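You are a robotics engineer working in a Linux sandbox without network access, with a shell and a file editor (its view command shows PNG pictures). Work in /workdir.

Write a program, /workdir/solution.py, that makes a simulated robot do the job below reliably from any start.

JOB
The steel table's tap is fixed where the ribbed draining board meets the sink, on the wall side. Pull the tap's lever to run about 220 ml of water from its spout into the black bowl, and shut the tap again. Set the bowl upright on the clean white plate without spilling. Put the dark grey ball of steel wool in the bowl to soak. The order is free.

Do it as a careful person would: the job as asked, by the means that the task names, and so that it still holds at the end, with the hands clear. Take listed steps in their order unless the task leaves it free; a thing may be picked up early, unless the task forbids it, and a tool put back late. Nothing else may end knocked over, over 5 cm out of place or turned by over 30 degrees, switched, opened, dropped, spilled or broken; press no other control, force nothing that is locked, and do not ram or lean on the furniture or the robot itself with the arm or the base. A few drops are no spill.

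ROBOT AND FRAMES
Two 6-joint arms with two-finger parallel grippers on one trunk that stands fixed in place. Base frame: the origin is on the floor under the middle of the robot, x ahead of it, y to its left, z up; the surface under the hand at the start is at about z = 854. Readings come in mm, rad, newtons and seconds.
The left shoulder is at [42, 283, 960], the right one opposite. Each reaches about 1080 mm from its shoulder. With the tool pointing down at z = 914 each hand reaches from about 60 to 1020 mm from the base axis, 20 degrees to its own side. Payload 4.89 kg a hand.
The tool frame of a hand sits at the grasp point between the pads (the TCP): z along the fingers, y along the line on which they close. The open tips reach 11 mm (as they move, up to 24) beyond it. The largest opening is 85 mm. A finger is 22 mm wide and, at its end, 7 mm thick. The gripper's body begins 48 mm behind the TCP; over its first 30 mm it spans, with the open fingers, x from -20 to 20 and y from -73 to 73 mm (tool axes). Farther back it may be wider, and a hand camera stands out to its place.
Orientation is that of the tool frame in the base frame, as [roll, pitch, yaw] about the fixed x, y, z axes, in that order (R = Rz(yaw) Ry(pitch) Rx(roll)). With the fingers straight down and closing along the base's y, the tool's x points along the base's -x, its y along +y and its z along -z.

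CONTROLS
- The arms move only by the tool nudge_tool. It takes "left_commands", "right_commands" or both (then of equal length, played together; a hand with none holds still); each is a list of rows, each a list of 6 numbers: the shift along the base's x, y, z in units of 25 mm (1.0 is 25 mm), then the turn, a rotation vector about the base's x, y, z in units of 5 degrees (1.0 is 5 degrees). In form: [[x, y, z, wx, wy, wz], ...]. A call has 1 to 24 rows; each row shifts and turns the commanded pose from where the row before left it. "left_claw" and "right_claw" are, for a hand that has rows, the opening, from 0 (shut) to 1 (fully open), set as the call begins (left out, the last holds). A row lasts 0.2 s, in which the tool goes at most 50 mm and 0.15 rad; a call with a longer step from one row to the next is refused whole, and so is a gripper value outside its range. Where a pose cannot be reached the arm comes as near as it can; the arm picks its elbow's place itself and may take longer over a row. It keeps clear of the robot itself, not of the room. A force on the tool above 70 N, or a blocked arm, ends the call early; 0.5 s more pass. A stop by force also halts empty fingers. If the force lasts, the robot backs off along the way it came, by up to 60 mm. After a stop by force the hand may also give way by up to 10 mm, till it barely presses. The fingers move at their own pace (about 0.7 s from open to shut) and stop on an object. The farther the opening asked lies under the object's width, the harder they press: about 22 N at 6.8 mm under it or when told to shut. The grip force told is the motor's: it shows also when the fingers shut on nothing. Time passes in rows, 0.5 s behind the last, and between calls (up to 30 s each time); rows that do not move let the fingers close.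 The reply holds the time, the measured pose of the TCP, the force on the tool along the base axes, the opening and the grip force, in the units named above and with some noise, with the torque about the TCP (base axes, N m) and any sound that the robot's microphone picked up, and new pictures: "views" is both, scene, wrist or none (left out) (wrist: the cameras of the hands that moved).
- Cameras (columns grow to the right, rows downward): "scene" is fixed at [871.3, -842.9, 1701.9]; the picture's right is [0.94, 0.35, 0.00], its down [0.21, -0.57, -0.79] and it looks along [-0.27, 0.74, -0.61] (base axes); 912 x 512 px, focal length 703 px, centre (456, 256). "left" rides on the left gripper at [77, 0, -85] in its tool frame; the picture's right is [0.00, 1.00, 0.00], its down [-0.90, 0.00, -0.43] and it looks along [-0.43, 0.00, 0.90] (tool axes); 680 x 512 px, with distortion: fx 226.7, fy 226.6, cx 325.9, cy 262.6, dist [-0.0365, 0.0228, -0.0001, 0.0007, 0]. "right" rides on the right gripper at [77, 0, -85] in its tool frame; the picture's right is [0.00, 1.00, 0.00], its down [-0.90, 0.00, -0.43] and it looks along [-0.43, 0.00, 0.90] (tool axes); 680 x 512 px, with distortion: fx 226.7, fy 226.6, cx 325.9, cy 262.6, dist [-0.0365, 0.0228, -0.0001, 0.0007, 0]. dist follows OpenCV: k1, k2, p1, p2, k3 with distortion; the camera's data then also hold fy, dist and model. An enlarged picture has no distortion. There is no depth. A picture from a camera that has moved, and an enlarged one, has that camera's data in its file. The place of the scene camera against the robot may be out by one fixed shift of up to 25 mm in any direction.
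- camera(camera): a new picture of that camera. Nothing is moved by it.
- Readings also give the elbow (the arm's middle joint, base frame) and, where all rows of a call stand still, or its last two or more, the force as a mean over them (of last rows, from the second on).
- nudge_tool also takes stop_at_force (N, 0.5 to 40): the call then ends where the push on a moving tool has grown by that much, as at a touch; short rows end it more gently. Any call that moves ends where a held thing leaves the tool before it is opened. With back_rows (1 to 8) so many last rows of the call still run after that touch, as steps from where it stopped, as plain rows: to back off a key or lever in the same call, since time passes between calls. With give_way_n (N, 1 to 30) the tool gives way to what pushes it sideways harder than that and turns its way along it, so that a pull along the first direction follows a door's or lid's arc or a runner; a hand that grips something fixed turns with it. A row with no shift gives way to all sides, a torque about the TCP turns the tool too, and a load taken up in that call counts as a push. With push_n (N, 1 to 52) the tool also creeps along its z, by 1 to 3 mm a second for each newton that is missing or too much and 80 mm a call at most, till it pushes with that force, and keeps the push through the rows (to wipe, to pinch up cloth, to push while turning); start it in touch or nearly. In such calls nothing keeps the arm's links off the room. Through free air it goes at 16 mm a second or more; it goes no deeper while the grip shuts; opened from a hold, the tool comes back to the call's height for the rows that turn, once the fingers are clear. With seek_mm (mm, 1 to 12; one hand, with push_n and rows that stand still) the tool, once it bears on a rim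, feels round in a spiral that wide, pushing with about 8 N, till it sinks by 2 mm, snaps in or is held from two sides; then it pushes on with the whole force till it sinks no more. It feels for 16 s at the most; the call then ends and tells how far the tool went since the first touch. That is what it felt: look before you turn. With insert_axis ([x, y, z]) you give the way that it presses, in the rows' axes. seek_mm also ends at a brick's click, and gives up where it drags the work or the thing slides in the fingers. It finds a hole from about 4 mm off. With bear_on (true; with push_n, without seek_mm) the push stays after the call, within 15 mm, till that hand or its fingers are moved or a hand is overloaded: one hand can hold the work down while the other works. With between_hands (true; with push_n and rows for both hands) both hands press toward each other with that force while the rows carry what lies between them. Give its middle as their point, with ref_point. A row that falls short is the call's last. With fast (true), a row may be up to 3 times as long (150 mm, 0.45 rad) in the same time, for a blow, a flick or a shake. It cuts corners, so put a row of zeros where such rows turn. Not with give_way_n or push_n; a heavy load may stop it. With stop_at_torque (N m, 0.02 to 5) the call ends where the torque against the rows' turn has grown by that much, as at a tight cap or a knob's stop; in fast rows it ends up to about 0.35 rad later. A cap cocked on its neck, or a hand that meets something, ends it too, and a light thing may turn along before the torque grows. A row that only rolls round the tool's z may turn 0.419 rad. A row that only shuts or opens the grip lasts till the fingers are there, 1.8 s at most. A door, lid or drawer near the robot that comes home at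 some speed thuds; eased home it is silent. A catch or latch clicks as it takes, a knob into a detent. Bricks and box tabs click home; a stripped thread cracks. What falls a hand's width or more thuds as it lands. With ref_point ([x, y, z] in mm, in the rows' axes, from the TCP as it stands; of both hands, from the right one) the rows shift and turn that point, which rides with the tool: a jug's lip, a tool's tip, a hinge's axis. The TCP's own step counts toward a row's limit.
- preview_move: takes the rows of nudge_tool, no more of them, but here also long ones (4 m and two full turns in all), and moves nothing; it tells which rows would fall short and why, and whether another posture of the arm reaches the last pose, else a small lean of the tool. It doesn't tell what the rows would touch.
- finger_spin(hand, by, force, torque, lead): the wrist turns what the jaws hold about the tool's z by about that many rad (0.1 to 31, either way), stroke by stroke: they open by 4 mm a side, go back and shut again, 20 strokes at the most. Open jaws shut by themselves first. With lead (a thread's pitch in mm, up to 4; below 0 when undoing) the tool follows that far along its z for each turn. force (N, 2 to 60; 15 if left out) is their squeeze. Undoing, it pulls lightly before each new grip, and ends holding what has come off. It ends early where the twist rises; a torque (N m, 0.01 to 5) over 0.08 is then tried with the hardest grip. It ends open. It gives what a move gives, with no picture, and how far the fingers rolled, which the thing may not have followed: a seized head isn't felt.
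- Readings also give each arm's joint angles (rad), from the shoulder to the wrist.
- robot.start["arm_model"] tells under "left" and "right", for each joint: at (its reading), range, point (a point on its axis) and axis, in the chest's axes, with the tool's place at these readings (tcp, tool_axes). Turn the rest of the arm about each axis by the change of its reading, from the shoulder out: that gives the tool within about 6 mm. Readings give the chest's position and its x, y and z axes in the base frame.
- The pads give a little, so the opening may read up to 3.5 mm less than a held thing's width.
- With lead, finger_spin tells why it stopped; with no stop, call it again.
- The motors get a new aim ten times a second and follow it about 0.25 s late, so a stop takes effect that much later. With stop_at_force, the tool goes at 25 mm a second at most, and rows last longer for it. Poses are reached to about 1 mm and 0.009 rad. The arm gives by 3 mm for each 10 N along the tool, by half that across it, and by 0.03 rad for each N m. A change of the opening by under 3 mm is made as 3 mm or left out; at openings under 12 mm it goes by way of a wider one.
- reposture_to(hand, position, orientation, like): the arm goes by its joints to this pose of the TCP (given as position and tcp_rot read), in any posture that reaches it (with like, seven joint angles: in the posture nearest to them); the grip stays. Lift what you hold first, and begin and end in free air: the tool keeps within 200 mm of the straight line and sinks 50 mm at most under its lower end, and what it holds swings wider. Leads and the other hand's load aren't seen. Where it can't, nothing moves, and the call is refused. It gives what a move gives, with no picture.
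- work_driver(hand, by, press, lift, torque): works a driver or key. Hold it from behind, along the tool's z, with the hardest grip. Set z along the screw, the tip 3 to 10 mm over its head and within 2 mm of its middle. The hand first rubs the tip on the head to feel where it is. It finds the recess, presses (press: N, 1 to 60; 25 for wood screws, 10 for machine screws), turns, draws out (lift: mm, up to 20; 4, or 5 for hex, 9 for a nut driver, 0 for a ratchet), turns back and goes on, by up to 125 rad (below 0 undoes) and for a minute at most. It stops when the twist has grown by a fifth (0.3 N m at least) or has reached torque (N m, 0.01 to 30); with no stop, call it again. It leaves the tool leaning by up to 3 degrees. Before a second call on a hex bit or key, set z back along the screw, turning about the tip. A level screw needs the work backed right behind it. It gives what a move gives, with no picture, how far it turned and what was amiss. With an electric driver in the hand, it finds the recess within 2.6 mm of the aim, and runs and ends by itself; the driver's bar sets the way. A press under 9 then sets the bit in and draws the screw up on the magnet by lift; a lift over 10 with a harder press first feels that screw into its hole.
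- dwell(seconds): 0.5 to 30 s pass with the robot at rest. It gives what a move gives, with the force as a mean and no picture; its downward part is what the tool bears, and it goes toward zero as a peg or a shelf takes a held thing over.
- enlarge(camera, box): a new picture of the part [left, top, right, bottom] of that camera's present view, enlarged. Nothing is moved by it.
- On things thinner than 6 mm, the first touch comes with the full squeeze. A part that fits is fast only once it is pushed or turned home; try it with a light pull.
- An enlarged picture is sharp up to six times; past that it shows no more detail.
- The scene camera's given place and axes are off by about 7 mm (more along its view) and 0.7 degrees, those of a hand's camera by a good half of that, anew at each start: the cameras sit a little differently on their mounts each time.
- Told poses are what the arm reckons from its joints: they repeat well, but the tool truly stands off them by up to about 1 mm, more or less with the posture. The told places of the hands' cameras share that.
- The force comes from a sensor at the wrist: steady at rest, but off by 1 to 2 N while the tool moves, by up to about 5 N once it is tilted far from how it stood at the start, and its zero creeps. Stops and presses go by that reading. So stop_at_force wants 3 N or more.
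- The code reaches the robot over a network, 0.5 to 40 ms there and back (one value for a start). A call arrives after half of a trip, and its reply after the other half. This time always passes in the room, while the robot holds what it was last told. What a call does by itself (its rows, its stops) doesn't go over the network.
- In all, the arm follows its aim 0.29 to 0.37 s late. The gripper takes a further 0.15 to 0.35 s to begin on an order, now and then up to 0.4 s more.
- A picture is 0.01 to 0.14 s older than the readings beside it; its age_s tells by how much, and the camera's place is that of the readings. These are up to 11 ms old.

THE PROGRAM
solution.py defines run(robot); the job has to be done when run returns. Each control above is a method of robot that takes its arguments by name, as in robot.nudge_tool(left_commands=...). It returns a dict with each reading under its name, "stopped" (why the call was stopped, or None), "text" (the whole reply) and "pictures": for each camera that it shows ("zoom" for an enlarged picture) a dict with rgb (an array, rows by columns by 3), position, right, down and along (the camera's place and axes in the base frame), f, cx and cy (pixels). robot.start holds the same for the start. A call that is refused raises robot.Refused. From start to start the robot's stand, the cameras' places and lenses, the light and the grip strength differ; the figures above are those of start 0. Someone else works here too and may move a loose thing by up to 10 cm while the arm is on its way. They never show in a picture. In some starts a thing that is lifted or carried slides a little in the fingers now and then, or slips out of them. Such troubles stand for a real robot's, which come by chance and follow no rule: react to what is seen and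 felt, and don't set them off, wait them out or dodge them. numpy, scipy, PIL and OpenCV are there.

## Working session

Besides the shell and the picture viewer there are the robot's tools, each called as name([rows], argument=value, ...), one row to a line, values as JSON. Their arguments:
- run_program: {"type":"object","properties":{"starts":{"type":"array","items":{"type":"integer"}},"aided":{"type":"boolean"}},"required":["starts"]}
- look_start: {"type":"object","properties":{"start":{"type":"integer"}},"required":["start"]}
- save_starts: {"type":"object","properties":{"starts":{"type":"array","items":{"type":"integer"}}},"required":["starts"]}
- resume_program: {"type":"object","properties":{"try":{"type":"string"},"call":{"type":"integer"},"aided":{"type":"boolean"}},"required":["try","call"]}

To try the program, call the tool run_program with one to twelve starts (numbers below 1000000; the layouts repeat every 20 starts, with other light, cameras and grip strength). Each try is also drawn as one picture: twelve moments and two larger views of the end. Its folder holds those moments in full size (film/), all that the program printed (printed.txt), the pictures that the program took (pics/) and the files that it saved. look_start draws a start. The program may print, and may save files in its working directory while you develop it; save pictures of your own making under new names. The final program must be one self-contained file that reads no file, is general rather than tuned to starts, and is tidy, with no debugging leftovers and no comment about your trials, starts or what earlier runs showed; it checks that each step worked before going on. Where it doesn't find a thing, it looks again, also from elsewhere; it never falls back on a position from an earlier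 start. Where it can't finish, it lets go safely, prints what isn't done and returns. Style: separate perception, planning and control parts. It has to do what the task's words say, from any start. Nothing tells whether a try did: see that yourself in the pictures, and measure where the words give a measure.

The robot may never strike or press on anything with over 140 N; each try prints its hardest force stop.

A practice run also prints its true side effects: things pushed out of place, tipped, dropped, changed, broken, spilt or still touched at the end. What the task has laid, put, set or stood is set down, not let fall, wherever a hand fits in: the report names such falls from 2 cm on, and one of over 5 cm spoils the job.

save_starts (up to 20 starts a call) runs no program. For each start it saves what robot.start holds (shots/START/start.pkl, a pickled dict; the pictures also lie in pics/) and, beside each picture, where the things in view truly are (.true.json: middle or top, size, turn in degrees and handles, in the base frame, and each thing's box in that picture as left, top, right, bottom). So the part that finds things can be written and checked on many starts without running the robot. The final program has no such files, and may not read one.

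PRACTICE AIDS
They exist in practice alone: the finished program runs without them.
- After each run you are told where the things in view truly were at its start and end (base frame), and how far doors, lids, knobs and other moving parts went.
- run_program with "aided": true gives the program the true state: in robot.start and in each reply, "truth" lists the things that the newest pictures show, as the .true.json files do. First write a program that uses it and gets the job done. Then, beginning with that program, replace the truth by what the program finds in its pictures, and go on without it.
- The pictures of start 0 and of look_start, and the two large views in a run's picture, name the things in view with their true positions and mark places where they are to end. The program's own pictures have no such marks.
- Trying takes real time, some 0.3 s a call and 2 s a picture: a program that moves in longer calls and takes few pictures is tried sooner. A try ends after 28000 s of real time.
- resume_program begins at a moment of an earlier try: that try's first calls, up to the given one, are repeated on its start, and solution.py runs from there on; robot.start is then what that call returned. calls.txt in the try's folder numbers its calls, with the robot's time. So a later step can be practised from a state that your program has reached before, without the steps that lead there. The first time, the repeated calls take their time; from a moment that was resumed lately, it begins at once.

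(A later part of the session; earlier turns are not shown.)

run_program(starts=[43,44,45,46,47,48,49,50,51,52,53,54])

```text
start 43: the program ran to its end; ended at 201 s after 163 calls; force stops 0; side effects: none; picture: runs/023_start43/film.png
truly, at the start (base frame, mm): plastic bowl middle [610.0, -150.0, 887.0], turned -90.0 degrees; side plate middle [740.0, -290.0, 864.0], turned -90.0 degrees; steel scourer middle [520.0, -340.0, 871.0], turned -90.0 degrees; paint flake middle [529.0, -262.0, 856.0], turned -69.0 degrees; paint flake middle [592.0, -266.0, 861.0], turned -16.0 degrees; plastic scraper middle [614.0, -472.0, 864.0], turned -74.0 degrees; paint flake middle [531.0, -168.0, 853.0], turned -94.0 degrees; spray button middle [684.0, 87.0, 1018.0], slid to -0.0 (shut 0.0, open 3.0); paint flake middle [425.0, 45.0, 851.0], turned -30.0 degrees; small ladle middle [663.0, -505.0, 883.0], turned -72.0 degrees; spray spout middle [771.0, 19.0, 1171.0], turned to -0.0 degrees (shut 0.0, open 75.0); large ladle middle [724.0, -527.0, 891.0], turned -72.0 degrees; spray head middle [930.0, -485.0, 1013.0], turned -90.0 degrees; spray trigger middle [930.0, -505.0, 1121.0], turned to -0.0 degrees (shut 0.0, open 20.0)
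truly, at the end (base frame, mm): plastic bowl middle [739.0, -291.0, 893.0], turned -87.0 degrees; side plate middle [740.0, -290.0, 864.0], turned -90.0 degrees; steel scourer middle [735.0, -292.0, 900.0], turned -90.0 degrees; small ladle middle [663.0, -505.0, 883.0], turned -72.0 degrees; plastic scraper middle [614.0, -472.0, 864.0], turned -74.0 degrees; spray button middle [684.0, 87.0, 1018.0], slid to -0.0 (shut 0.0, open 3.0); large ladle middle [724.0, -527.0, 891.0], turned -72.0 degrees; spray head middle [930.0, -485.0, 1013.0], turned -90.0 degrees; spray trigger middle [930.0, -505.0, 1121.0], turned to -0.0 degrees (shut 0.0, open 20.0); spray bottle middle [930.0, -474.0, 983.0], turned -90.0 degrees; spray spout middle [771.0, 19.0, 1171.0], turned to -0.0 degrees (shut 0.0, open 75.0); paint flake middle [592.0, -266.0, 861.0], turned -16.0 degrees; paint flake middle [529.0, -262.0, 856.0], turned -69.0 degrees; paint flake middle [531.0, -168.0, 853.0], turned -94.0 degrees; tap lever middle [805.0, -64.0, 949.0], turned to -0.0 degrees (shut 0.0, open 24.0)
truly, parts that move: spray button slides from 0 (shut) to 3 (open) mm: -0 at the start, -0 to -0 on the way, -0 at the end; spray spout turns from 0 (shut) to 75 (open) degrees: -0 at the start, -0 to -0 on the way, -0 at the end; spray trigger turns from 0 (shut) to 20 (open) degrees: -0 at the start, -0 to -0 on the way, -0 at the end; tap lever turns from 0 (shut) to 24 (open) degrees: -0 at the start, -0 to 7.5 on the way, -0 at the end
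The bowl holds about 223 ml.
Done.

start 44: the program ran to its end; ended at 207 s after 171 calls; force stops 0; side effects: none; picture: runs/023_start44/film.png
truly, at the start (base frame, mm): plastic bowl middle [610.0, -100.0, 887.0], turned -90.0 degrees; side plate middle [740.0, -240.0, 864.0], turned -90.0 degrees; steel scourer middle [520.0, -290.0, 871.0], turned -90.0 degrees; plastic scraper middle [614.0, -422.0, 864.0], turned -74.0 degrees; paint flake middle [529.0, -212.0, 856.0], turned -69.0 degrees; paint flake middle [592.0, -216.0, 861.0], turned -16.0 degrees; small ladle middle [663.0, -455.0, 883.0], turned -72.0 degrees; spray button middle [684.0, 137.0, 1018.0], slid to -0.0 (shut 0.0, open 3.0); paint flake middle [531.0, -118.0, 853.0], turned -94.0 degrees; paint flake middle [425.0, 95.0, 851.0], turned -30.0 degrees; spray spout middle [771.0, 69.0, 1171.0], turned to -0.0 degrees (shut 0.0, open 75.0); large ladle middle [724.0, -477.0, 891.0], turned -72.0 degrees; spray head middle [930.0, -435.0, 1013.0], turned -90.0 degrees
truly, at the end (base frame, mm): plastic bowl middle [738.0, -240.0, 893.0], turned -87.0 degrees; side plate middle [740.0, -240.0, 864.0], turned -90.0 degrees; steel scourer middle [734.0, -241.0, 902.0], turned -92.0 degrees; small ladle middle [663.0, -455.0, 883.0], turned -72.0 degrees; plastic scraper middle [614.0, -422.0, 864.0], turned -74.0 degrees; spray button middle [684.0, 137.0, 1018.0], slid to -0.0 (shut 0.0, open 3.0); large ladle middle [724.0, -477.0, 891.0], turned -72.0 degrees; spray head middle [930.0, -435.0, 1013.0], turned -90.0 degrees; spray bottle middle [930.0, -424.0, 983.0], turned -90.0 degrees; spray spout middle [771.0, 69.0, 1171.0], turned to -0.0 degrees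 (shut 0.0, open 75.0); paint flake middle [592.0, -216.0, 861.0], turned -16.0 degrees; paint flake middle [529.0, -212.0, 856.0], turned -69.0 degrees; paint flake middle [531.0, -118.0, 853.0], turned -94.0 degrees; tap lever middle [805.0, -14.0, 949.0], turned to 0.0 degrees (shut 0.0, open 24.0)
truly, parts that move: spray button slides from 0 (shut) to 3 (open) mm: -0 at the start, -0 to -0 on the way, -0 at the end; spray spout turns from 0 (shut) to 75 (open) degrees: -0 at the start, -0 to -0 on the way, -0 at the end; tap lever turns from 0 (shut) to 24 (open) degrees: -0 at the start, -0 to 6.5 on the way, 0 at the end; spray trigger turns from 0 (shut) to 20 (open) degrees: -0 at the start, -0 to -0 on the way, -0 at the end
The bowl holds about 226 ml.
Done.

start 45: the program ran to its end; ended at 206 s after 169 calls; force stops 0; side effects: none; picture: runs/023_start45/film.png
truly, at the start (base frame, mm): plastic bowl middle [660.0, -50.0, 887.0], turned -90.0 degrees; side plate middle [790.0, -190.0, 864.0], turned -90.0 degrees; steel scourer middle [570.0, -240.0, 871.0], turned -90.0 degrees; plastic scraper middle [664.0, -372.0, 864.0], turned -74.0 degrees; small ladle middle [713.0, -405.0, 883.0], turned -72.0 degrees; spray button middle [734.0, 187.0, 1018.0], slid to -0.0 (shut 0.0, open 3.0); paint flake middle [642.0, -166.0, 861.0], turned -16.0 degrees; paint flake middle [475.0, 145.0, 851.0], turned -30.0 degrees; paint flake middle [579.0, -162.0, 856.0], turned -69.0 degrees; large ladle middle [774.0, -427.0, 891.0], turned -72.0 degrees; spray head middle [980.0, -385.0, 1013.0], turned -90.0 degrees; spray spout middle [821.0, 119.0, 1171.0], turned to -0.0 degrees (shut 0.0, open 75.0); paint flake middle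 [581.0, -68.0, 853.0], turned -94.0 degrees; spray bottle middle [980.0, -374.0, 983.0], turned -90.0 degrees
truly, at the end (base frame, mm): plastic bowl middle [789.0, -192.0, 893.0], turned -87.0 degrees; side plate middle [790.0, -190.0, 864.0], turned -90.0 degrees; steel scourer middle [790.0, -192.0, 901.0], turned -91.0 degrees; small ladle middle [713.0, -405.0, 883.0], turned -72.0 degrees; plastic scraper middle [664.0, -372.0, 864.0], turned -74.0 degrees; spray button middle [734.0, 187.0, 1018.0], slid to -0.0 (shut 0.0, open 3.0); large ladle middle [774.0, -427.0, 891.0], turned -72.0 degrees; spray head middle [980.0, -385.0, 1013.0], turned -90.0 degrees; spray bottle middle [980.0, -374.0, 983.0], turned -90.0 degrees; spray spout middle [821.0, 119.0, 1171.0], turned to -0.0 degrees (shut 0.0, open 75.0); paint flake middle [642.0, -166.0, 861.0], turned -16.0 degrees; paint flake middle [579.0, -162.0, 856.0], turned -69.0 degrees; paint flake middle [581.0, -68.0, 853.0], turned -94.0 degrees; tap lever middle [855.0, 36.0, 949.0], turned to -0.0 degrees (shut 0.0, open 24.0)
truly, parts that move: spray button slides from 0 (shut) to 3 (open) mm: -0 at the start, -0 to -0 on the way, -0 at the end; spray spout turns from 0 (shut) to 75 (open) degrees: -0 at the start, -0 to -0 on the way, -0 at the end; tap lever turns from 0 (shut) to 24 (open) degrees: -0 at the start, -0 to 6 on the way, -0 at the end
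The bowl holds about 226 ml.
Done.

start 46: the program ran to its end; ended at 210 s after 169 calls; force stops 0; side effects: none; picture: runs/023_start46/film.png
truly, at the start (base frame, mm): plastic bowl middle [610.0, 0.0, 887.0], turned -90.0 degrees; side plate middle [740.0, -140.0, 864.0], turned -90.0 degrees; steel scourer middle [520.0, -190.0, 871.0], turned -90.0 degrees; spray button middle [684.0, 237.0, 1018.0], slid to -0.0 (shut 0.0, open 3.0); spray spout middle [771.0, 169.0, 1171.0], turned to -0.0 degrees (shut 0.0, open 75.0); plastic scraper middle [614.0, -322.0, 864.0], turned -74.0 degrees; paint flake middle [529.0, -112.0, 856.0], turned -69.0 degrees; paint flake middle [592.0, -116.0, 861.0], turned -16.0 degrees; small ladle middle [663.0, -355.0, 883.0], turned -72.0 degrees; tap lever middle [805.0, 86.0, 949.0], turned to -0.0 degrees (shut 0.0, open 24.0); paint flake middle [531.0, -18.0, 853.0], turned -94.0 degrees; spray head middle [930.0, -335.0, 1013.0], turned -90.0 degrees; large ladle middle [724.0, -377.0, 891.0], turned -72.0 degrees; spray trigger middle [930.0, -355.0, 1121.0], turned to -0.0 degrees (shut 0.0, open 20.0)
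truly, at the end (base frame, mm): plastic bowl middle [740.0, -141.0, 893.0], turned -87.0 degrees; side plate middle [740.0, -140.0, 864.0], turned -90.0 degrees; steel scourer middle [740.0, -142.0, 901.0], turned -91.0 degrees; small ladle middle [663.0, -355.0, 883.0], turned -72.0 degrees; plastic scraper middle [614.0, -322.0, 864.0], turned -74.0 degrees; spray button middle [684.0, 237.0, 1018.0], slid to -0.0 (shut 0.0, open 3.0); large ladle middle [724.0, -377.0, 891.0], turned -72.0 degrees; spray head middle [930.0, -335.0, 1013.0], turned -90.0 degrees; spray bottle middle [930.0, -324.0, 983.0], turned -90.0 degrees; spray spout middle [771.0, 169.0, 1171.0], turned to -0.0 degrees (shut 0.0, open 75.0); paint flake middle [592.0, -116.0, 861.0], turned -16.0 degrees; paint flake middle [529.0, -112.0, 856.0], turned -69.0 degrees; paint flake middle [531.0, -18.0, 853.0], turned -94.0 degrees; tap lever middle [805.0, 86.0, 949.0], turned to -0.0 degrees (shut 0.0, open 24.0)
truly, parts that move: spray button slides from 0 (shut) to 3 (open) mm: -0 at the start, -0 to -0 on the way, -0 at the end; spray spout turns from 0 (shut) to 75 (open) degrees: -0 at the start, -0 to -0 on the way, -0 at the end; tap lever turns from 0 (shut) to 24 (open) degrees: -0 at the start, -0 to 6 on the way, -0 at the end; spray trigger turns from 0 (shut) to 20 (open) degrees: -0 at the start, -0 to -0 on the way, -0 at the end
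The bowl holds about 226 ml.
Done.

start 47: the program ran to its end; ended at 206 s after 167 calls; force stops 0; side effects: none; picture: runs/023_start47/film.png
truly, at the start (base frame, mm): plastic bowl middle [660.0, -100.0, 887.0], turned -90.0 degrees; side plate middle [790.0, -240.0, 864.0], turned -90.0 degrees; steel scourer middle [570.0, -290.0, 871.0], turned -90.0 degrees; spray button middle [734.0, 137.0, 1018.0], slid to -0.0 (shut 0.0, open 3.0); paint flake middle [475.0, 95.0, 851.0], turned -30.0 degrees; spray spout middle [821.0, 69.0, 1171.0], turned to -0.0 degrees (shut 0.0, open 75.0); paint flake middle [579.0, -212.0, 856.0], turned -69.0 degrees; paint flake middle [642.0, -216.0, 861.0], turned -16.0 degrees; paint flake middle [581.0, -118.0, 853.0], turned -94.0 degrees; plastic scraper middle [664.0, -422.0, 864.0], turned -74.0 degrees; tap lever middle [855.0, -14.0, 949.0], turned to -0.0 degrees (shut 0.0, open 24.0)
truly, at the end (base frame, mm): plastic bowl middle [789.0, -243.0, 893.0], turned -88.0 degrees; side plate middle [790.0, -240.0, 864.0], turned -90.0 degrees; steel scourer middle [785.0, -244.0, 901.0], turned -90.0 degrees; small ladle middle [713.0, -455.0, 883.0], turned -72.0 degrees; plastic scraper middle [664.0, -422.0, 864.0], turned -74.0 degrees; spray button middle [734.0, 137.0, 1018.0], slid to -0.0 (shut 0.0, open 3.0); large ladle middle [774.0, -477.0, 891.0], turned -72.0 degrees; spray head middle [980.0, -435.0, 1013.0], turned -90.0 degrees; spray trigger middle [980.0, -455.0, 1121.0], turned to -0.0 degrees (shut 0.0, open 20.0); spray bottle middle [980.0, -424.0, 983.0], turned -90.0 degrees; spray spout middle [821.0, 69.0, 1171.0], turned to -0.0 degrees (shut 0.0, open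 75.0); paint flake middle [642.0, -216.0, 861.0], turned -16.0 degrees; paint flake middle [579.0, -212.0, 856.0], turned -69.0 degrees; paint flake middle [581.0, -118.0, 853.0], turned -94.0 degrees; tap lever middle [855.0, -14.0, 949.0], turned to -0.0 degrees (shut 0.0, open 24.0)
truly, parts that move: spray button slides from 0 (shut) to 3 (open) mm: -0 at the start, -0 to -0 on the way, -0 at the end; spray spout turns from 0 (shut) to 75 (open) degrees: -0 at the start, -0 to -0 on the way, -0 at the end; tap lever turns from 0 (shut) to 24 (open) degrees: -0 at the start, -0 to 6.6 on the way, -0 at the end; spray trigger turns from 0 (shut) to 20 (open) degrees: -0 at the start, -0 to -0 on the way, -0 at the end
The bowl holds about 223 ml.
Done.

start 48: the program ran to its end; ended at 208 s after 165 calls; force stops 0; side effects: none; picture: runs/023_start48/film.png
truly, at the start (base frame, mm): plastic bowl middle [560.0, 50.0, 887.0], turned -90.0 degrees; side plate middle [690.0, -90.0, 864.0], turned -90.0 degrees; steel scourer middle [470.0, -140.0, 871.0], turned -90.0 degrees; spray spout middle [721.0, 219.0, 1171.0], turned to -0.0 degrees (shut 0.0, open 75.0); spray button middle [634.0, 287.0, 1018.0], slid to -0.0 (shut 0.0, open 3.0); paint flake middle [479.0, -62.0, 856.0], turned -69.0 degrees; paint flake middle [542.0, -66.0, 861.0], turned -16.0 degrees; paint flake middle [481.0, 32.0, 853.0], turned -94.0 degrees; plastic scraper middle [564.0, -271.0, 864.0], turned -74.0 degrees; small ladle middle [613.0, -305.0, 883.0], turned -72.0 degrees; tap lever middle [755.0, 136.0, 949.0], turned to -0.0 degrees (shut 0.0, open 24.0)
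truly, at the end (base frame, mm): plastic bowl middle [688.0, -90.0, 893.0], turned -88.0 degrees; side plate middle [690.0, -90.0, 864.0], turned -90.0 degrees; steel scourer middle [685.0, -92.0, 900.0], turned -91.0 degrees; small ladle middle [613.0, -305.0, 883.0], turned -72.0 degrees; plastic scraper middle [564.0, -271.0, 864.0], turned -74.0 degrees; spray button middle [634.0, 287.0, 1018.0], slid to -0.0 (shut 0.0, open 3.0); large ladle middle [674.0, -327.0, 891.0], turned -72.0 degrees; spray head middle [880.0, -285.0, 1013.0], turned -90.0 degrees; spray spout middle [721.0, 219.0, 1171.0], turned to -0.0 degrees (shut 0.0, open 75.0); spray bottle middle [880.0, -274.0, 983.0], turned -90.0 degrees; paint flake middle [542.0, -66.0, 861.0], turned -16.0 degrees; paint flake middle [479.0, -62.0, 856.0], turned -69.0 degrees; paint flake middle [481.0, 32.0, 853.0], turned -94.0 degrees; tap lever middle [755.0, 136.0, 949.0], turned to -0.0 degrees (shut 0.0, open 24.0)
truly, parts that move: spray spout turns from 0 (shut) to 75 (open) degrees: -0 at the start, -0 to -0 on the way, -0 at the end; spray button slides from 0 (shut) to 3 (open) mm: -0 at the start, -0 to -0 on the way, -0 at the end; tap lever turns from 0 (shut) to 24 (open) degrees: -0 at the start, -0 to 6.6 on the way, -0 at the end; spray trigger turns from 0 (shut) to 20 (open) degrees: -0 at the start, -0 to -0 on the way, -0 at the end
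The bowl holds about 223 ml.
Done.

start 49: the program ran to its end; ended at 207 s after 165 calls; force stops 0; side effects: none; picture: runs/023_start49/film.png
truly, at the start (base frame, mm): plastic bowl middle [710.0, -100.0, 887.0], turned -90.0 degrees; side plate middle [840.0, -240.0, 864.0], turned -90.0 degrees; steel scourer middle [620.0, -290.0, 871.0], turned -90.0 degrees; paint flake middle [629.0, -212.0, 856.0], turned -69.0 degrees; paint flake middle [692.0, -216.0, 861.0], turned -16.0 degrees
truly, at the end (base frame, mm): plastic bowl middle [838.0, -242.0, 893.0], turned -88.0 degrees; side plate middle [840.0, -240.0, 864.0], turned -90.0 degrees; steel scourer middle [835.0, -244.0, 901.0], turned -92.0 degrees; small ladle middle [763.0, -455.0, 883.0], turned -72.0 degrees; plastic scraper middle [714.0, -422.0, 864.0], turned -74.0 degrees; spray button middle [784.0, 137.0, 1018.0], slid to -0.0 (shut 0.0, open 3.0); large ladle middle [824.0, -477.0, 891.0], turned -72.0 degrees; spray head middle [1030.0, -435.0, 1013.0], turned -90.0 degrees; spray spout middle [871.0, 69.0, 1171.0], turned to -0.0 degrees (shut 0.0, open 75.0); spray bottle middle [1030.0, -424.0, 983.0], turned -90.0 degrees; paint flake middle [692.0, -216.0, 861.0], turned -16.0 degrees; paint flake middle [629.0, -212.0, 856.0], turned -69.0 degrees; paint flake middle [631.0, -118.0, 853.0], turned -94.0 degrees; tap lever middle [905.0, -14.0, 949.0], turned to -0.0 degrees (shut 0.0, open 24.0)
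truly, parts that move: spray button slides from 0 (shut) to 3 (open) mm: -0 at the start, -0 to -0 on the way, -0 at the end; spray spout turns from 0 (shut) to 75 (open) degrees: -0 at the start, -0 to -0 on the way, -0 at the end; tap lever turns from 0 (shut) to 24 (open) degrees: -0 at the start, -0 to 6.2 on the way, -0 at the end; spray trigger turns from 0 (shut) to 20 (open) degrees: -0 at the start, -0 to -0 on the way, -0 at the end
The bowl holds about 226 ml.
Done.

start 50: the program ran to its end; ended at 203 s after 167 calls; force stops 0; side effects: none; picture: runs/023_start50/film.png
truly, at the start (base frame, mm): plastic bowl middle [560.0, -150.0, 887.0], turned -90.0 degrees; side plate middle [690.0, -290.0, 864.0], turned -90.0 degrees; steel scourer middle [470.0, -340.0, 871.0], turned -90.0 degrees; spray button middle [634.0, 87.0, 1018.0], slid to -0.0 (shut 0.0, open 3.0); spray spout middle [721.0, 19.0, 1171.0], turned to -0.0 degrees (shut 0.0, open 75.0); paint flake middle [479.0, -262.0, 856.0], turned -69.0 degrees; paint flake middle [542.0, -266.0, 861.0], turned -16.0 degrees; plastic scraper middle [564.0, -471.0, 864.0], turned -74.0 degrees; paint flake middle [481.0, -168.0, 853.0], turned -94.0 degrees; small ladle middle [613.0, -505.0, 883.0], turned -72.0 degrees
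truly, at the end (base frame, mm): plastic bowl middle [689.0, -291.0, 893.0], turned -89.0 degrees; side plate middle [690.0, -290.0, 864.0], turned -90.0 degrees; steel scourer middle [687.0, -292.0, 901.0], turned -91.0 degrees; small ladle middle [613.0, -505.0, 883.0], turned -72.0 degrees; plastic scraper middle [564.0, -471.0, 864.0], turned -74.0 degrees; spray button middle [634.0, 87.0, 1018.0], slid to -0.0 (shut 0.0, open 3.0); large ladle middle [674.0, -527.0, 891.0], turned -72.0 degrees; spray head middle [880.0, -485.0, 1013.0], turned -90.0 degrees; spray bottle middle [880.0, -474.0, 983.0], turned -90.0 degrees; spray spout middle [721.0, 19.0, 1171.0], turned to -0.0 degrees (shut 0.0, open 75.0); paint flake middle [542.0, -266.0, 861.0], turned -16.0 degrees; paint flake middle [479.0, -262.0, 856.0], turned -69.0 degrees; paint flake middle [481.0, -168.0, 853.0], turned -94.0 degrees; tap lever middle [755.0, -64.0, 949.0], turned to 0.0 degrees (shut 0.0, open 24.0)
truly, parts that move: spray button slides from 0 (shut) to 3 (open) mm: -0 at the start, -0 to -0 on the way, -0 at the end; spray spout turns from 0 (shut) to 75 (open) degrees: -0 at the start, -0 to -0 on the way, -0 at the end; tap lever turns from 0 (shut) to 24 (open) degrees: -0 at the start, -0 to 6.9 on the way, 0 at the end; spray trigger turns from 0 (shut) to 20 (open) degrees: -0 at the start, -0 to -0 on the way, -0 at the end
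The bowl holds about 226 ml.
Done.

start 51: the program ran to its end; ended at 206 s after 165 calls; force stops 0; side effects: none; picture: runs/023_start51/film.png
truly, at the start (base frame, mm): plastic bowl middle [610.0, -150.0, 887.0], turned -90.0 degrees; side plate middle [740.0, -290.0, 864.0], turned -90.0 degrees; steel scourer middle [520.0, -340.0, 871.0], turned -90.0 degrees; paint flake middle [529.0, -262.0, 856.0], turned -69.0 degrees; spray button middle [684.0, 87.0, 1018.0], slid to -0.0 (shut 0.0, open 3.0); paint flake middle [592.0, -266.0, 861.0], turned -16.0 degrees; paint flake middle [531.0, -168.0, 853.0], turned -94.0 degrees; plastic scraper middle [614.0, -471.0, 864.0], turned -74.0 degrees; spray spout middle [771.0, 19.0, 1171.0], turned to -0.0 degrees (shut 0.0, open 75.0); small ladle middle [663.0, -505.0, 883.0], turned -72.0 degrees
truly, at the end (base frame, mm): plastic bowl middle [735.0, -299.0, 893.0], turned -88.0 degrees; side plate middle [740.0, -290.0, 864.0], turned -90.0 degrees; steel scourer middle [731.0, -299.0, 900.0], turned -91.0 degrees; small ladle middle [663.0, -505.0, 883.0], turned -72.0 degrees; plastic scraper middle [614.0, -471.0, 864.0], turned -74.0 degrees; spray button middle [684.0, 87.0, 1018.0], slid to -0.0 (shut 0.0, open 3.0); large ladle middle [724.0, -527.0, 891.0], turned -72.0 degrees; spray head middle [930.0, -485.0, 1013.0], turned -90.0 degrees; spray bottle middle [930.0, -474.0, 983.0], turned -90.0 degrees; spray spout middle [771.0, 19.0, 1171.0], turned to -0.0 degrees (shut 0.0, open 75.0); paint flake middle [592.0, -266.0, 861.0], turned -16.0 degrees; paint flake middle [529.0, -262.0, 856.0], turned -69.0 degrees; paint flake middle [531.0, -168.0, 853.0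], turned -94.0 degrees; tap lever middle [805.0, -64.0, 949.0], turned to -0.0 degrees (shut 0.0, open 24.0)
truly, parts that move: spray button slides from 0 (shut) to 3 (open) mm: -0 at the start, -0 to -0 on the way, -0 at the end; spray spout turns from 0 (shut) to 75 (open) degrees: -0 at the start, -0 to -0 on the way, -0 at the end; tap lever turns from 0 (shut) to 24 (open) degrees: -0 at the start, -0 to 6.1 on the way, -0 at the end; spray trigger turns from 0 (shut) to 20 (open) degrees: -0 at the start, -0 to -0 on the way, -0 at the end
The bowl holds about 213 ml.
Done.

start 52: the program ran to its end; ended at 207 s after 167 calls; force stops 0; side effects: none; picture: runs/023_start52/film.png
truly, at the start (base frame, mm): plastic bowl middle [610.0, -100.0, 887.0], turned -90.0 degrees; side plate middle [740.0, -240.0, 864.0], turned -90.0 degrees; steel scourer middle [520.0, -290.0, 871.0], turned -90.0 degrees; spray button middle [684.0, 137.0, 1018.0], slid to -0.0 (shut 0.0, open 3.0); spray spout middle [771.0, 69.0, 1171.0], turned to -0.0 degrees (shut 0.0, open 75.0); paint flake middle [529.0, -212.0, 856.0], turned -69.0 degrees; paint flake middle [592.0, -216.0, 861.0], turned -16.0 degrees; plastic scraper middle [614.0, -421.0, 864.0], turned -74.0 degrees; paint flake middle [531.0, -118.0, 853.0], turned -94.0 degrees; small ladle middle [663.0, -455.0, 883.0], turned -72.0 degrees; tap lever middle [805.0, -14.0, 949.0], turned to -0.0 degrees (shut 0.0, open 24.0)
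truly, at the end (base frame, mm): plastic bowl middle [737.0, -241.0, 893.0], turned -88.0 degrees; side plate middle [740.0, -240.0, 864.0], turned -90.0 degrees; steel scourer middle [736.0, -242.0, 900.0], turned -91.0 degrees; small ladle middle [663.0, -455.0, 883.0], turned -72.0 degrees; plastic scraper middle [614.0, -421.0, 864.0], turned -74.0 degrees; spray button middle [684.0, 137.0, 1018.0], slid to -0.0 (shut 0.0, open 3.0); large ladle middle [724.0, -477.0, 891.0], turned -72.0 degrees; spray head middle [930.0, -435.0, 1013.0], turned -90.0 degrees; spray bottle middle [930.0, -424.0, 983.0], turned -90.0 degrees; spray spout middle [771.0, 69.0, 1171.0], turned to -0.0 degrees (shut 0.0, open 75.0); paint flake middle [592.0, -216.0, 861.0], turned -16.0 degrees; paint flake middle [529.0, -212.0, 856.0], turned -69.0 degrees; paint flake middle [531.0, -118.0, 853.0], turned -94.0 degrees; tap lever middle [805.0, -14.0, 949.0], turned to -0.0 degrees (shut 0.0, open 24.0)
truly, parts that move: spray button slides from 0 (shut) to 3 (open) mm: -0 at the start, -0 to -0 on the way, -0 at the end; spray spout turns from 0 (shut) to 75 (open) degrees: -0 at the start, -0 to -0 on the way, -0 at the end; tap lever turns from 0 (shut) to 24 (open) degrees: -0 at the start, -0 to 6.4 on the way, -0 at the end; spray trigger turns from 0 (shut) to 20 (open) degrees: -0 at the start, -0 to -0 on the way, -0 at the end
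The bowl holds about 223 ml.
Done.

start 53: the program ran to its end; ended at 214 s after 174 calls; force stops 0; side effects: none; picture: runs/023_start53/film.png
truly, at the start (base frame, mm): plastic bowl middle [660.0, -50.0, 887.0], turned -90.0 degrees; side plate middle [790.0, -190.0, 864.0], turned -90.0 degrees; steel scourer middle [570.0, -240.0, 871.0], turned -90.0 degrees; spray button middle [734.0, 187.0, 1018.0], slid to -0.0 (shut 0.0, open 3.0); paint flake middle [579.0, -162.0, 856.0], turned -69.0 degrees; spray spout middle [821.0, 119.0, 1171.0], turned to -0.0 degrees (shut 0.0, open 75.0); paint flake middle [642.0, -166.0, 861.0], turned -16.0 degrees; paint flake middle [581.0, -68.0, 853.0], turned -94.0 degrees; plastic scraper middle [664.0, -372.0, 864.0], turned -74.0 degrees; small ladle middle [713.0, -405.0, 883.0], turned -72.0 degrees
truly, at the end (base frame, mm): plastic bowl middle [787.0, -190.0, 893.0], turned -87.0 degrees; side plate middle [790.0, -190.0, 864.0], turned -90.0 degrees; steel scourer middle [782.0, -192.0, 901.0], turned -90.0 degrees; small ladle middle [713.0, -405.0, 883.0], turned -72.0 degrees; plastic scraper middle [664.0, -372.0, 864.0], turned -74.0 degrees; spray button middle [734.0, 187.0, 1018.0], slid to -0.0 (shut 0.0, open 3.0); large ladle middle [774.0, -427.0, 891.0], turned -72.0 degrees; spray head middle [980.0, -385.0, 1013.0], turned -90.0 degrees; spray bottle middle [980.0, -374.0, 983.0], turned -90.0 degrees; spray spout middle [821.0, 119.0, 1171.0], turned to -0.0 degrees (shut 0.0, open 75.0); paint flake middle [642.0, -166.0, 861.0], turned -16.0 degrees; paint flake middle [579.0, -162.0, 856.0], turned -69.0 degrees; paint flake middle [581.0, -68.0, 853.0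], turned -94.0 degrees; tap lever middle [855.0, 36.0, 949.0], turned to -0.0 degrees (shut 0.0, open 24.0)
truly, parts that move: spray button slides from 0 (shut) to 3 (open) mm: -0 at the start, -0 to -0 on the way, -0 at the end; spray spout turns from 0 (shut) to 75 (open) degrees: -0 at the start, -0 to -0 on the way, -0 at the end; tap lever turns from 0 (shut) to 24 (open) degrees: -0 at the start, -0 to 6.2 on the way, -0 at the end; spray trigger turns from 0 (shut) to 20 (open) degrees: -0 at the start, -0 to -0 on the way, -0 at the end
The bowl holds about 223 ml.
Done.

start 54: the program ran to its end; ended at 212 s after 170 calls; force stops 0; side effects: none; picture: runs/023_start54/film.png
truly, at the start (base frame, mm): plastic bowl middle [610.0, 0.0, 887.0], turned -90.0 degrees; side plate middle [740.0, -140.0, 864.0], turned -90.0 degrees; steel scourer middle [520.0, -190.0, 871.0], turned -90.0 degrees; spray button middle [684.0, 237.0, 1018.0], slid to -0.0 (shut 0.0, open 3.0); spray spout middle [771.0, 169.0, 1171.0], turned to -0.0 degrees (shut 0.0, open 75.0); paint flake middle [592.0, -116.0, 861.0], turned -16.0 degrees; plastic scraper middle [614.0, -322.0, 864.0], turned -74.0 degrees; paint flake middle [529.0, -112.0, 856.0], turned -69.0 degrees; small ladle middle [663.0, -355.0, 883.0], turned -72.0 degrees; paint flake middle [531.0, -18.0, 853.0], turned -94.0 degrees; large ladle middle [724.0, -377.0, 891.0], turned -72.0 degrees; spray head middle [930.0, -335.0, 1013.0], turned -90.0 degrees; spray trigger middle [930.0, -355.0, 1121.0], turned to -0.0 degrees (shut 0.0, open 20.0); paint flake middle [425.0, 195.0, 851.0], turned -30.0 degrees; spray bottle middle [930.0, -324.0, 983.0], turned -90.0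 degrees; tap lever middle [805.0, 86.0, 949.0], turned to -0.0 degrees (shut 0.0, open 24.0)
truly, at the end (base frame, mm): plastic bowl middle [737.0, -141.0, 893.0], turned -87.0 degrees; side plate middle [740.0, -140.0, 864.0], turned -90.0 degrees; steel scourer middle [734.0, -143.0, 901.0], turned -91.0 degrees; small ladle middle [663.0, -355.0, 883.0], turned -72.0 degrees; plastic scraper middle [614.0, -322.0, 864.0], turned -74.0 degrees; spray button middle [684.0, 237.0, 1018.0], slid to -0.0 (shut 0.0, open 3.0); large ladle middle [724.0, -377.0, 891.0], turned -72.0 degrees; spray head middle [930.0, -335.0, 1013.0], turned -90.0 degrees; spray trigger middle [930.0, -355.0, 1121.0], turned to -0.0 degrees (shut 0.0, open 20.0); spray bottle middle [930.0, -324.0, 983.0], turned -90.0 degrees; spray spout middle [771.0, 169.0, 1171.0], turned to -0.0 degrees (shut 0.0, open 75.0); paint flake middle [592.0, -116.0, 861.0], turned -16.0 degrees; paint flake middle [529.0, -112.0, 856.0], turned -69.0 degrees; paint flake middle [531.0, -18.0, 853.0], turned -94.0 degrees; tap lever middle [805.0, 86.0, 949.0], turned to -0.0 degrees (shut 0.0, open 24.0)
truly, parts that move: spray button slides from 0 (shut) to 3 (open) mm: -0 at the start, -0 to -0 on the way, -0 at the end; spray spout turns from 0 (shut) to 75 (open) degrees: -0 at the start, -0 to -0 on the way, -0 at the end; spray trigger turns from 0 (shut) to 20 (open) degrees: -0 at the start, -0 to -0 on the way, -0 at the end; tap lever turns from 0 (shut) to 24 (open) degrees: -0 at the start, -0 to 6.6 on the way, -0 at the end
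The bowl holds about 223 ml.
Done.
```

```bash
cd /workdir/dev; python3 x3.py '023_*'; cat x3.py
```

```text
023_start43 level [223. 223. 220. 226. 226. 226. 223.] median 223.0 depth 30.0 dwells 33
023_start44 level [243. 236. 239. 220. 246. 243. 223.] median 239.0 depth 28.0 dwells 36
023_start45 level [233. 226. 233. 226. 233. 236. 226.] median 233.0 depth 39.0 dwells 36
023_start46 level [229. 243. 229. 236. 223. 226. 236.] median 229.0 depth 22.0 dwells 35
023_start47 level [243. 226. 213. 213. 236. 216. 229.] median 226.0 depth 30.0 dwells 33
023_start48 level [204. 223. 216. 213. 223. 226. 223.] median 223.0 depth 34.0 dwells 34
023_start49 level [233. 229. 233. 239. 236. 236. 239.] median 236.0 depth 34.0 dwells 34
023_start50 level [236. 226. 236. 239. 236. 236. 233.] median 236.0 depth 32.0 dwells 35
023_start51 level [210. 216. 210. 229. 213. 213. 226.] median 213.0 depth 18.0 dwells 34
023_start52 level [223. 223. 226. 220. 223. 226. 223.] median 223.0 depth 34.0 dwells 35
023_start53 level [229. 223. 226. 236. 236. 233. 236.] median 233.0 depth 29.0 dwells 36
023_start54 level [233. 229. 233. 223. 236. 229. 236.] median 233.0 depth 31.0 dwells 34
228.84591408067206 7.114394300438004
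from lib import *
import json
from PIL import Image
def pic(path):
    j=json.load(open(path[:-4]+'.json')); j['rgb']=np.array(Image.open(path).convert('RGB'))
    cam=Pose(np.array(j['position']),Rotation.from_matrix(np.column_stack([j['right'],j['down'],j['along']])).as_matrix())
    return j,cam
tiles=[];R=[]
for run in RUNS(sys.argv[1]):
    d=f'/workdir/runs/{run}/'
    L=sorted(glob.glob(d+'pics/*_left.png'))
    # first picture of the program: mount calibration
    mount=None
    for p in L[:3]:
        j,cam=pic(p); mount=calibrate_mount(j) or mount
    res=[]
    for p in L[-7:]:
        j,cam=pic(p); t=cam@CAMERA_MOUNT.inverse()
        v=View(j,t@mount,[t.place(x) for x in gripper_hulls(2.8)])
        h=bowl_in_hand(v,t,rim_grasp().inverse(),220)
        if h is not None:
            res.append((water_seen(v,t@h) or np.nan,grip_depth(h))); last=(v,t@h)
    res=np.array(res)
    calls=open(d+'calls.txt').read().split('\n')
    print(run,'level',res[:,0].round(),'median',np.nanmedian(res[:,0]).round(),'depth',res[-1,1].round(),'dwells',sum('dwell' in c for c in calls)); R.append(np.nanmedian(res[:,0]))
    j,cam=pic(sorted(glob.glob(d+'pics/*_right.png'))[-1])
    im=gam(j['rgb'],.7)[140:380,206:446].copy(); cv2.putText(im,run[4:],(4,16),0,.55,(255,255,0),2); tiles.append(im)
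print(np.mean(R),np.std(R))
while len(tiles)%6: tiles.append(tiles[0]*0)
Image.fromarray(np.vstack([np.hstack(tiles[i:i+6]) for i in range(0,len(tiles),6)])).save('out/x3.png')
```

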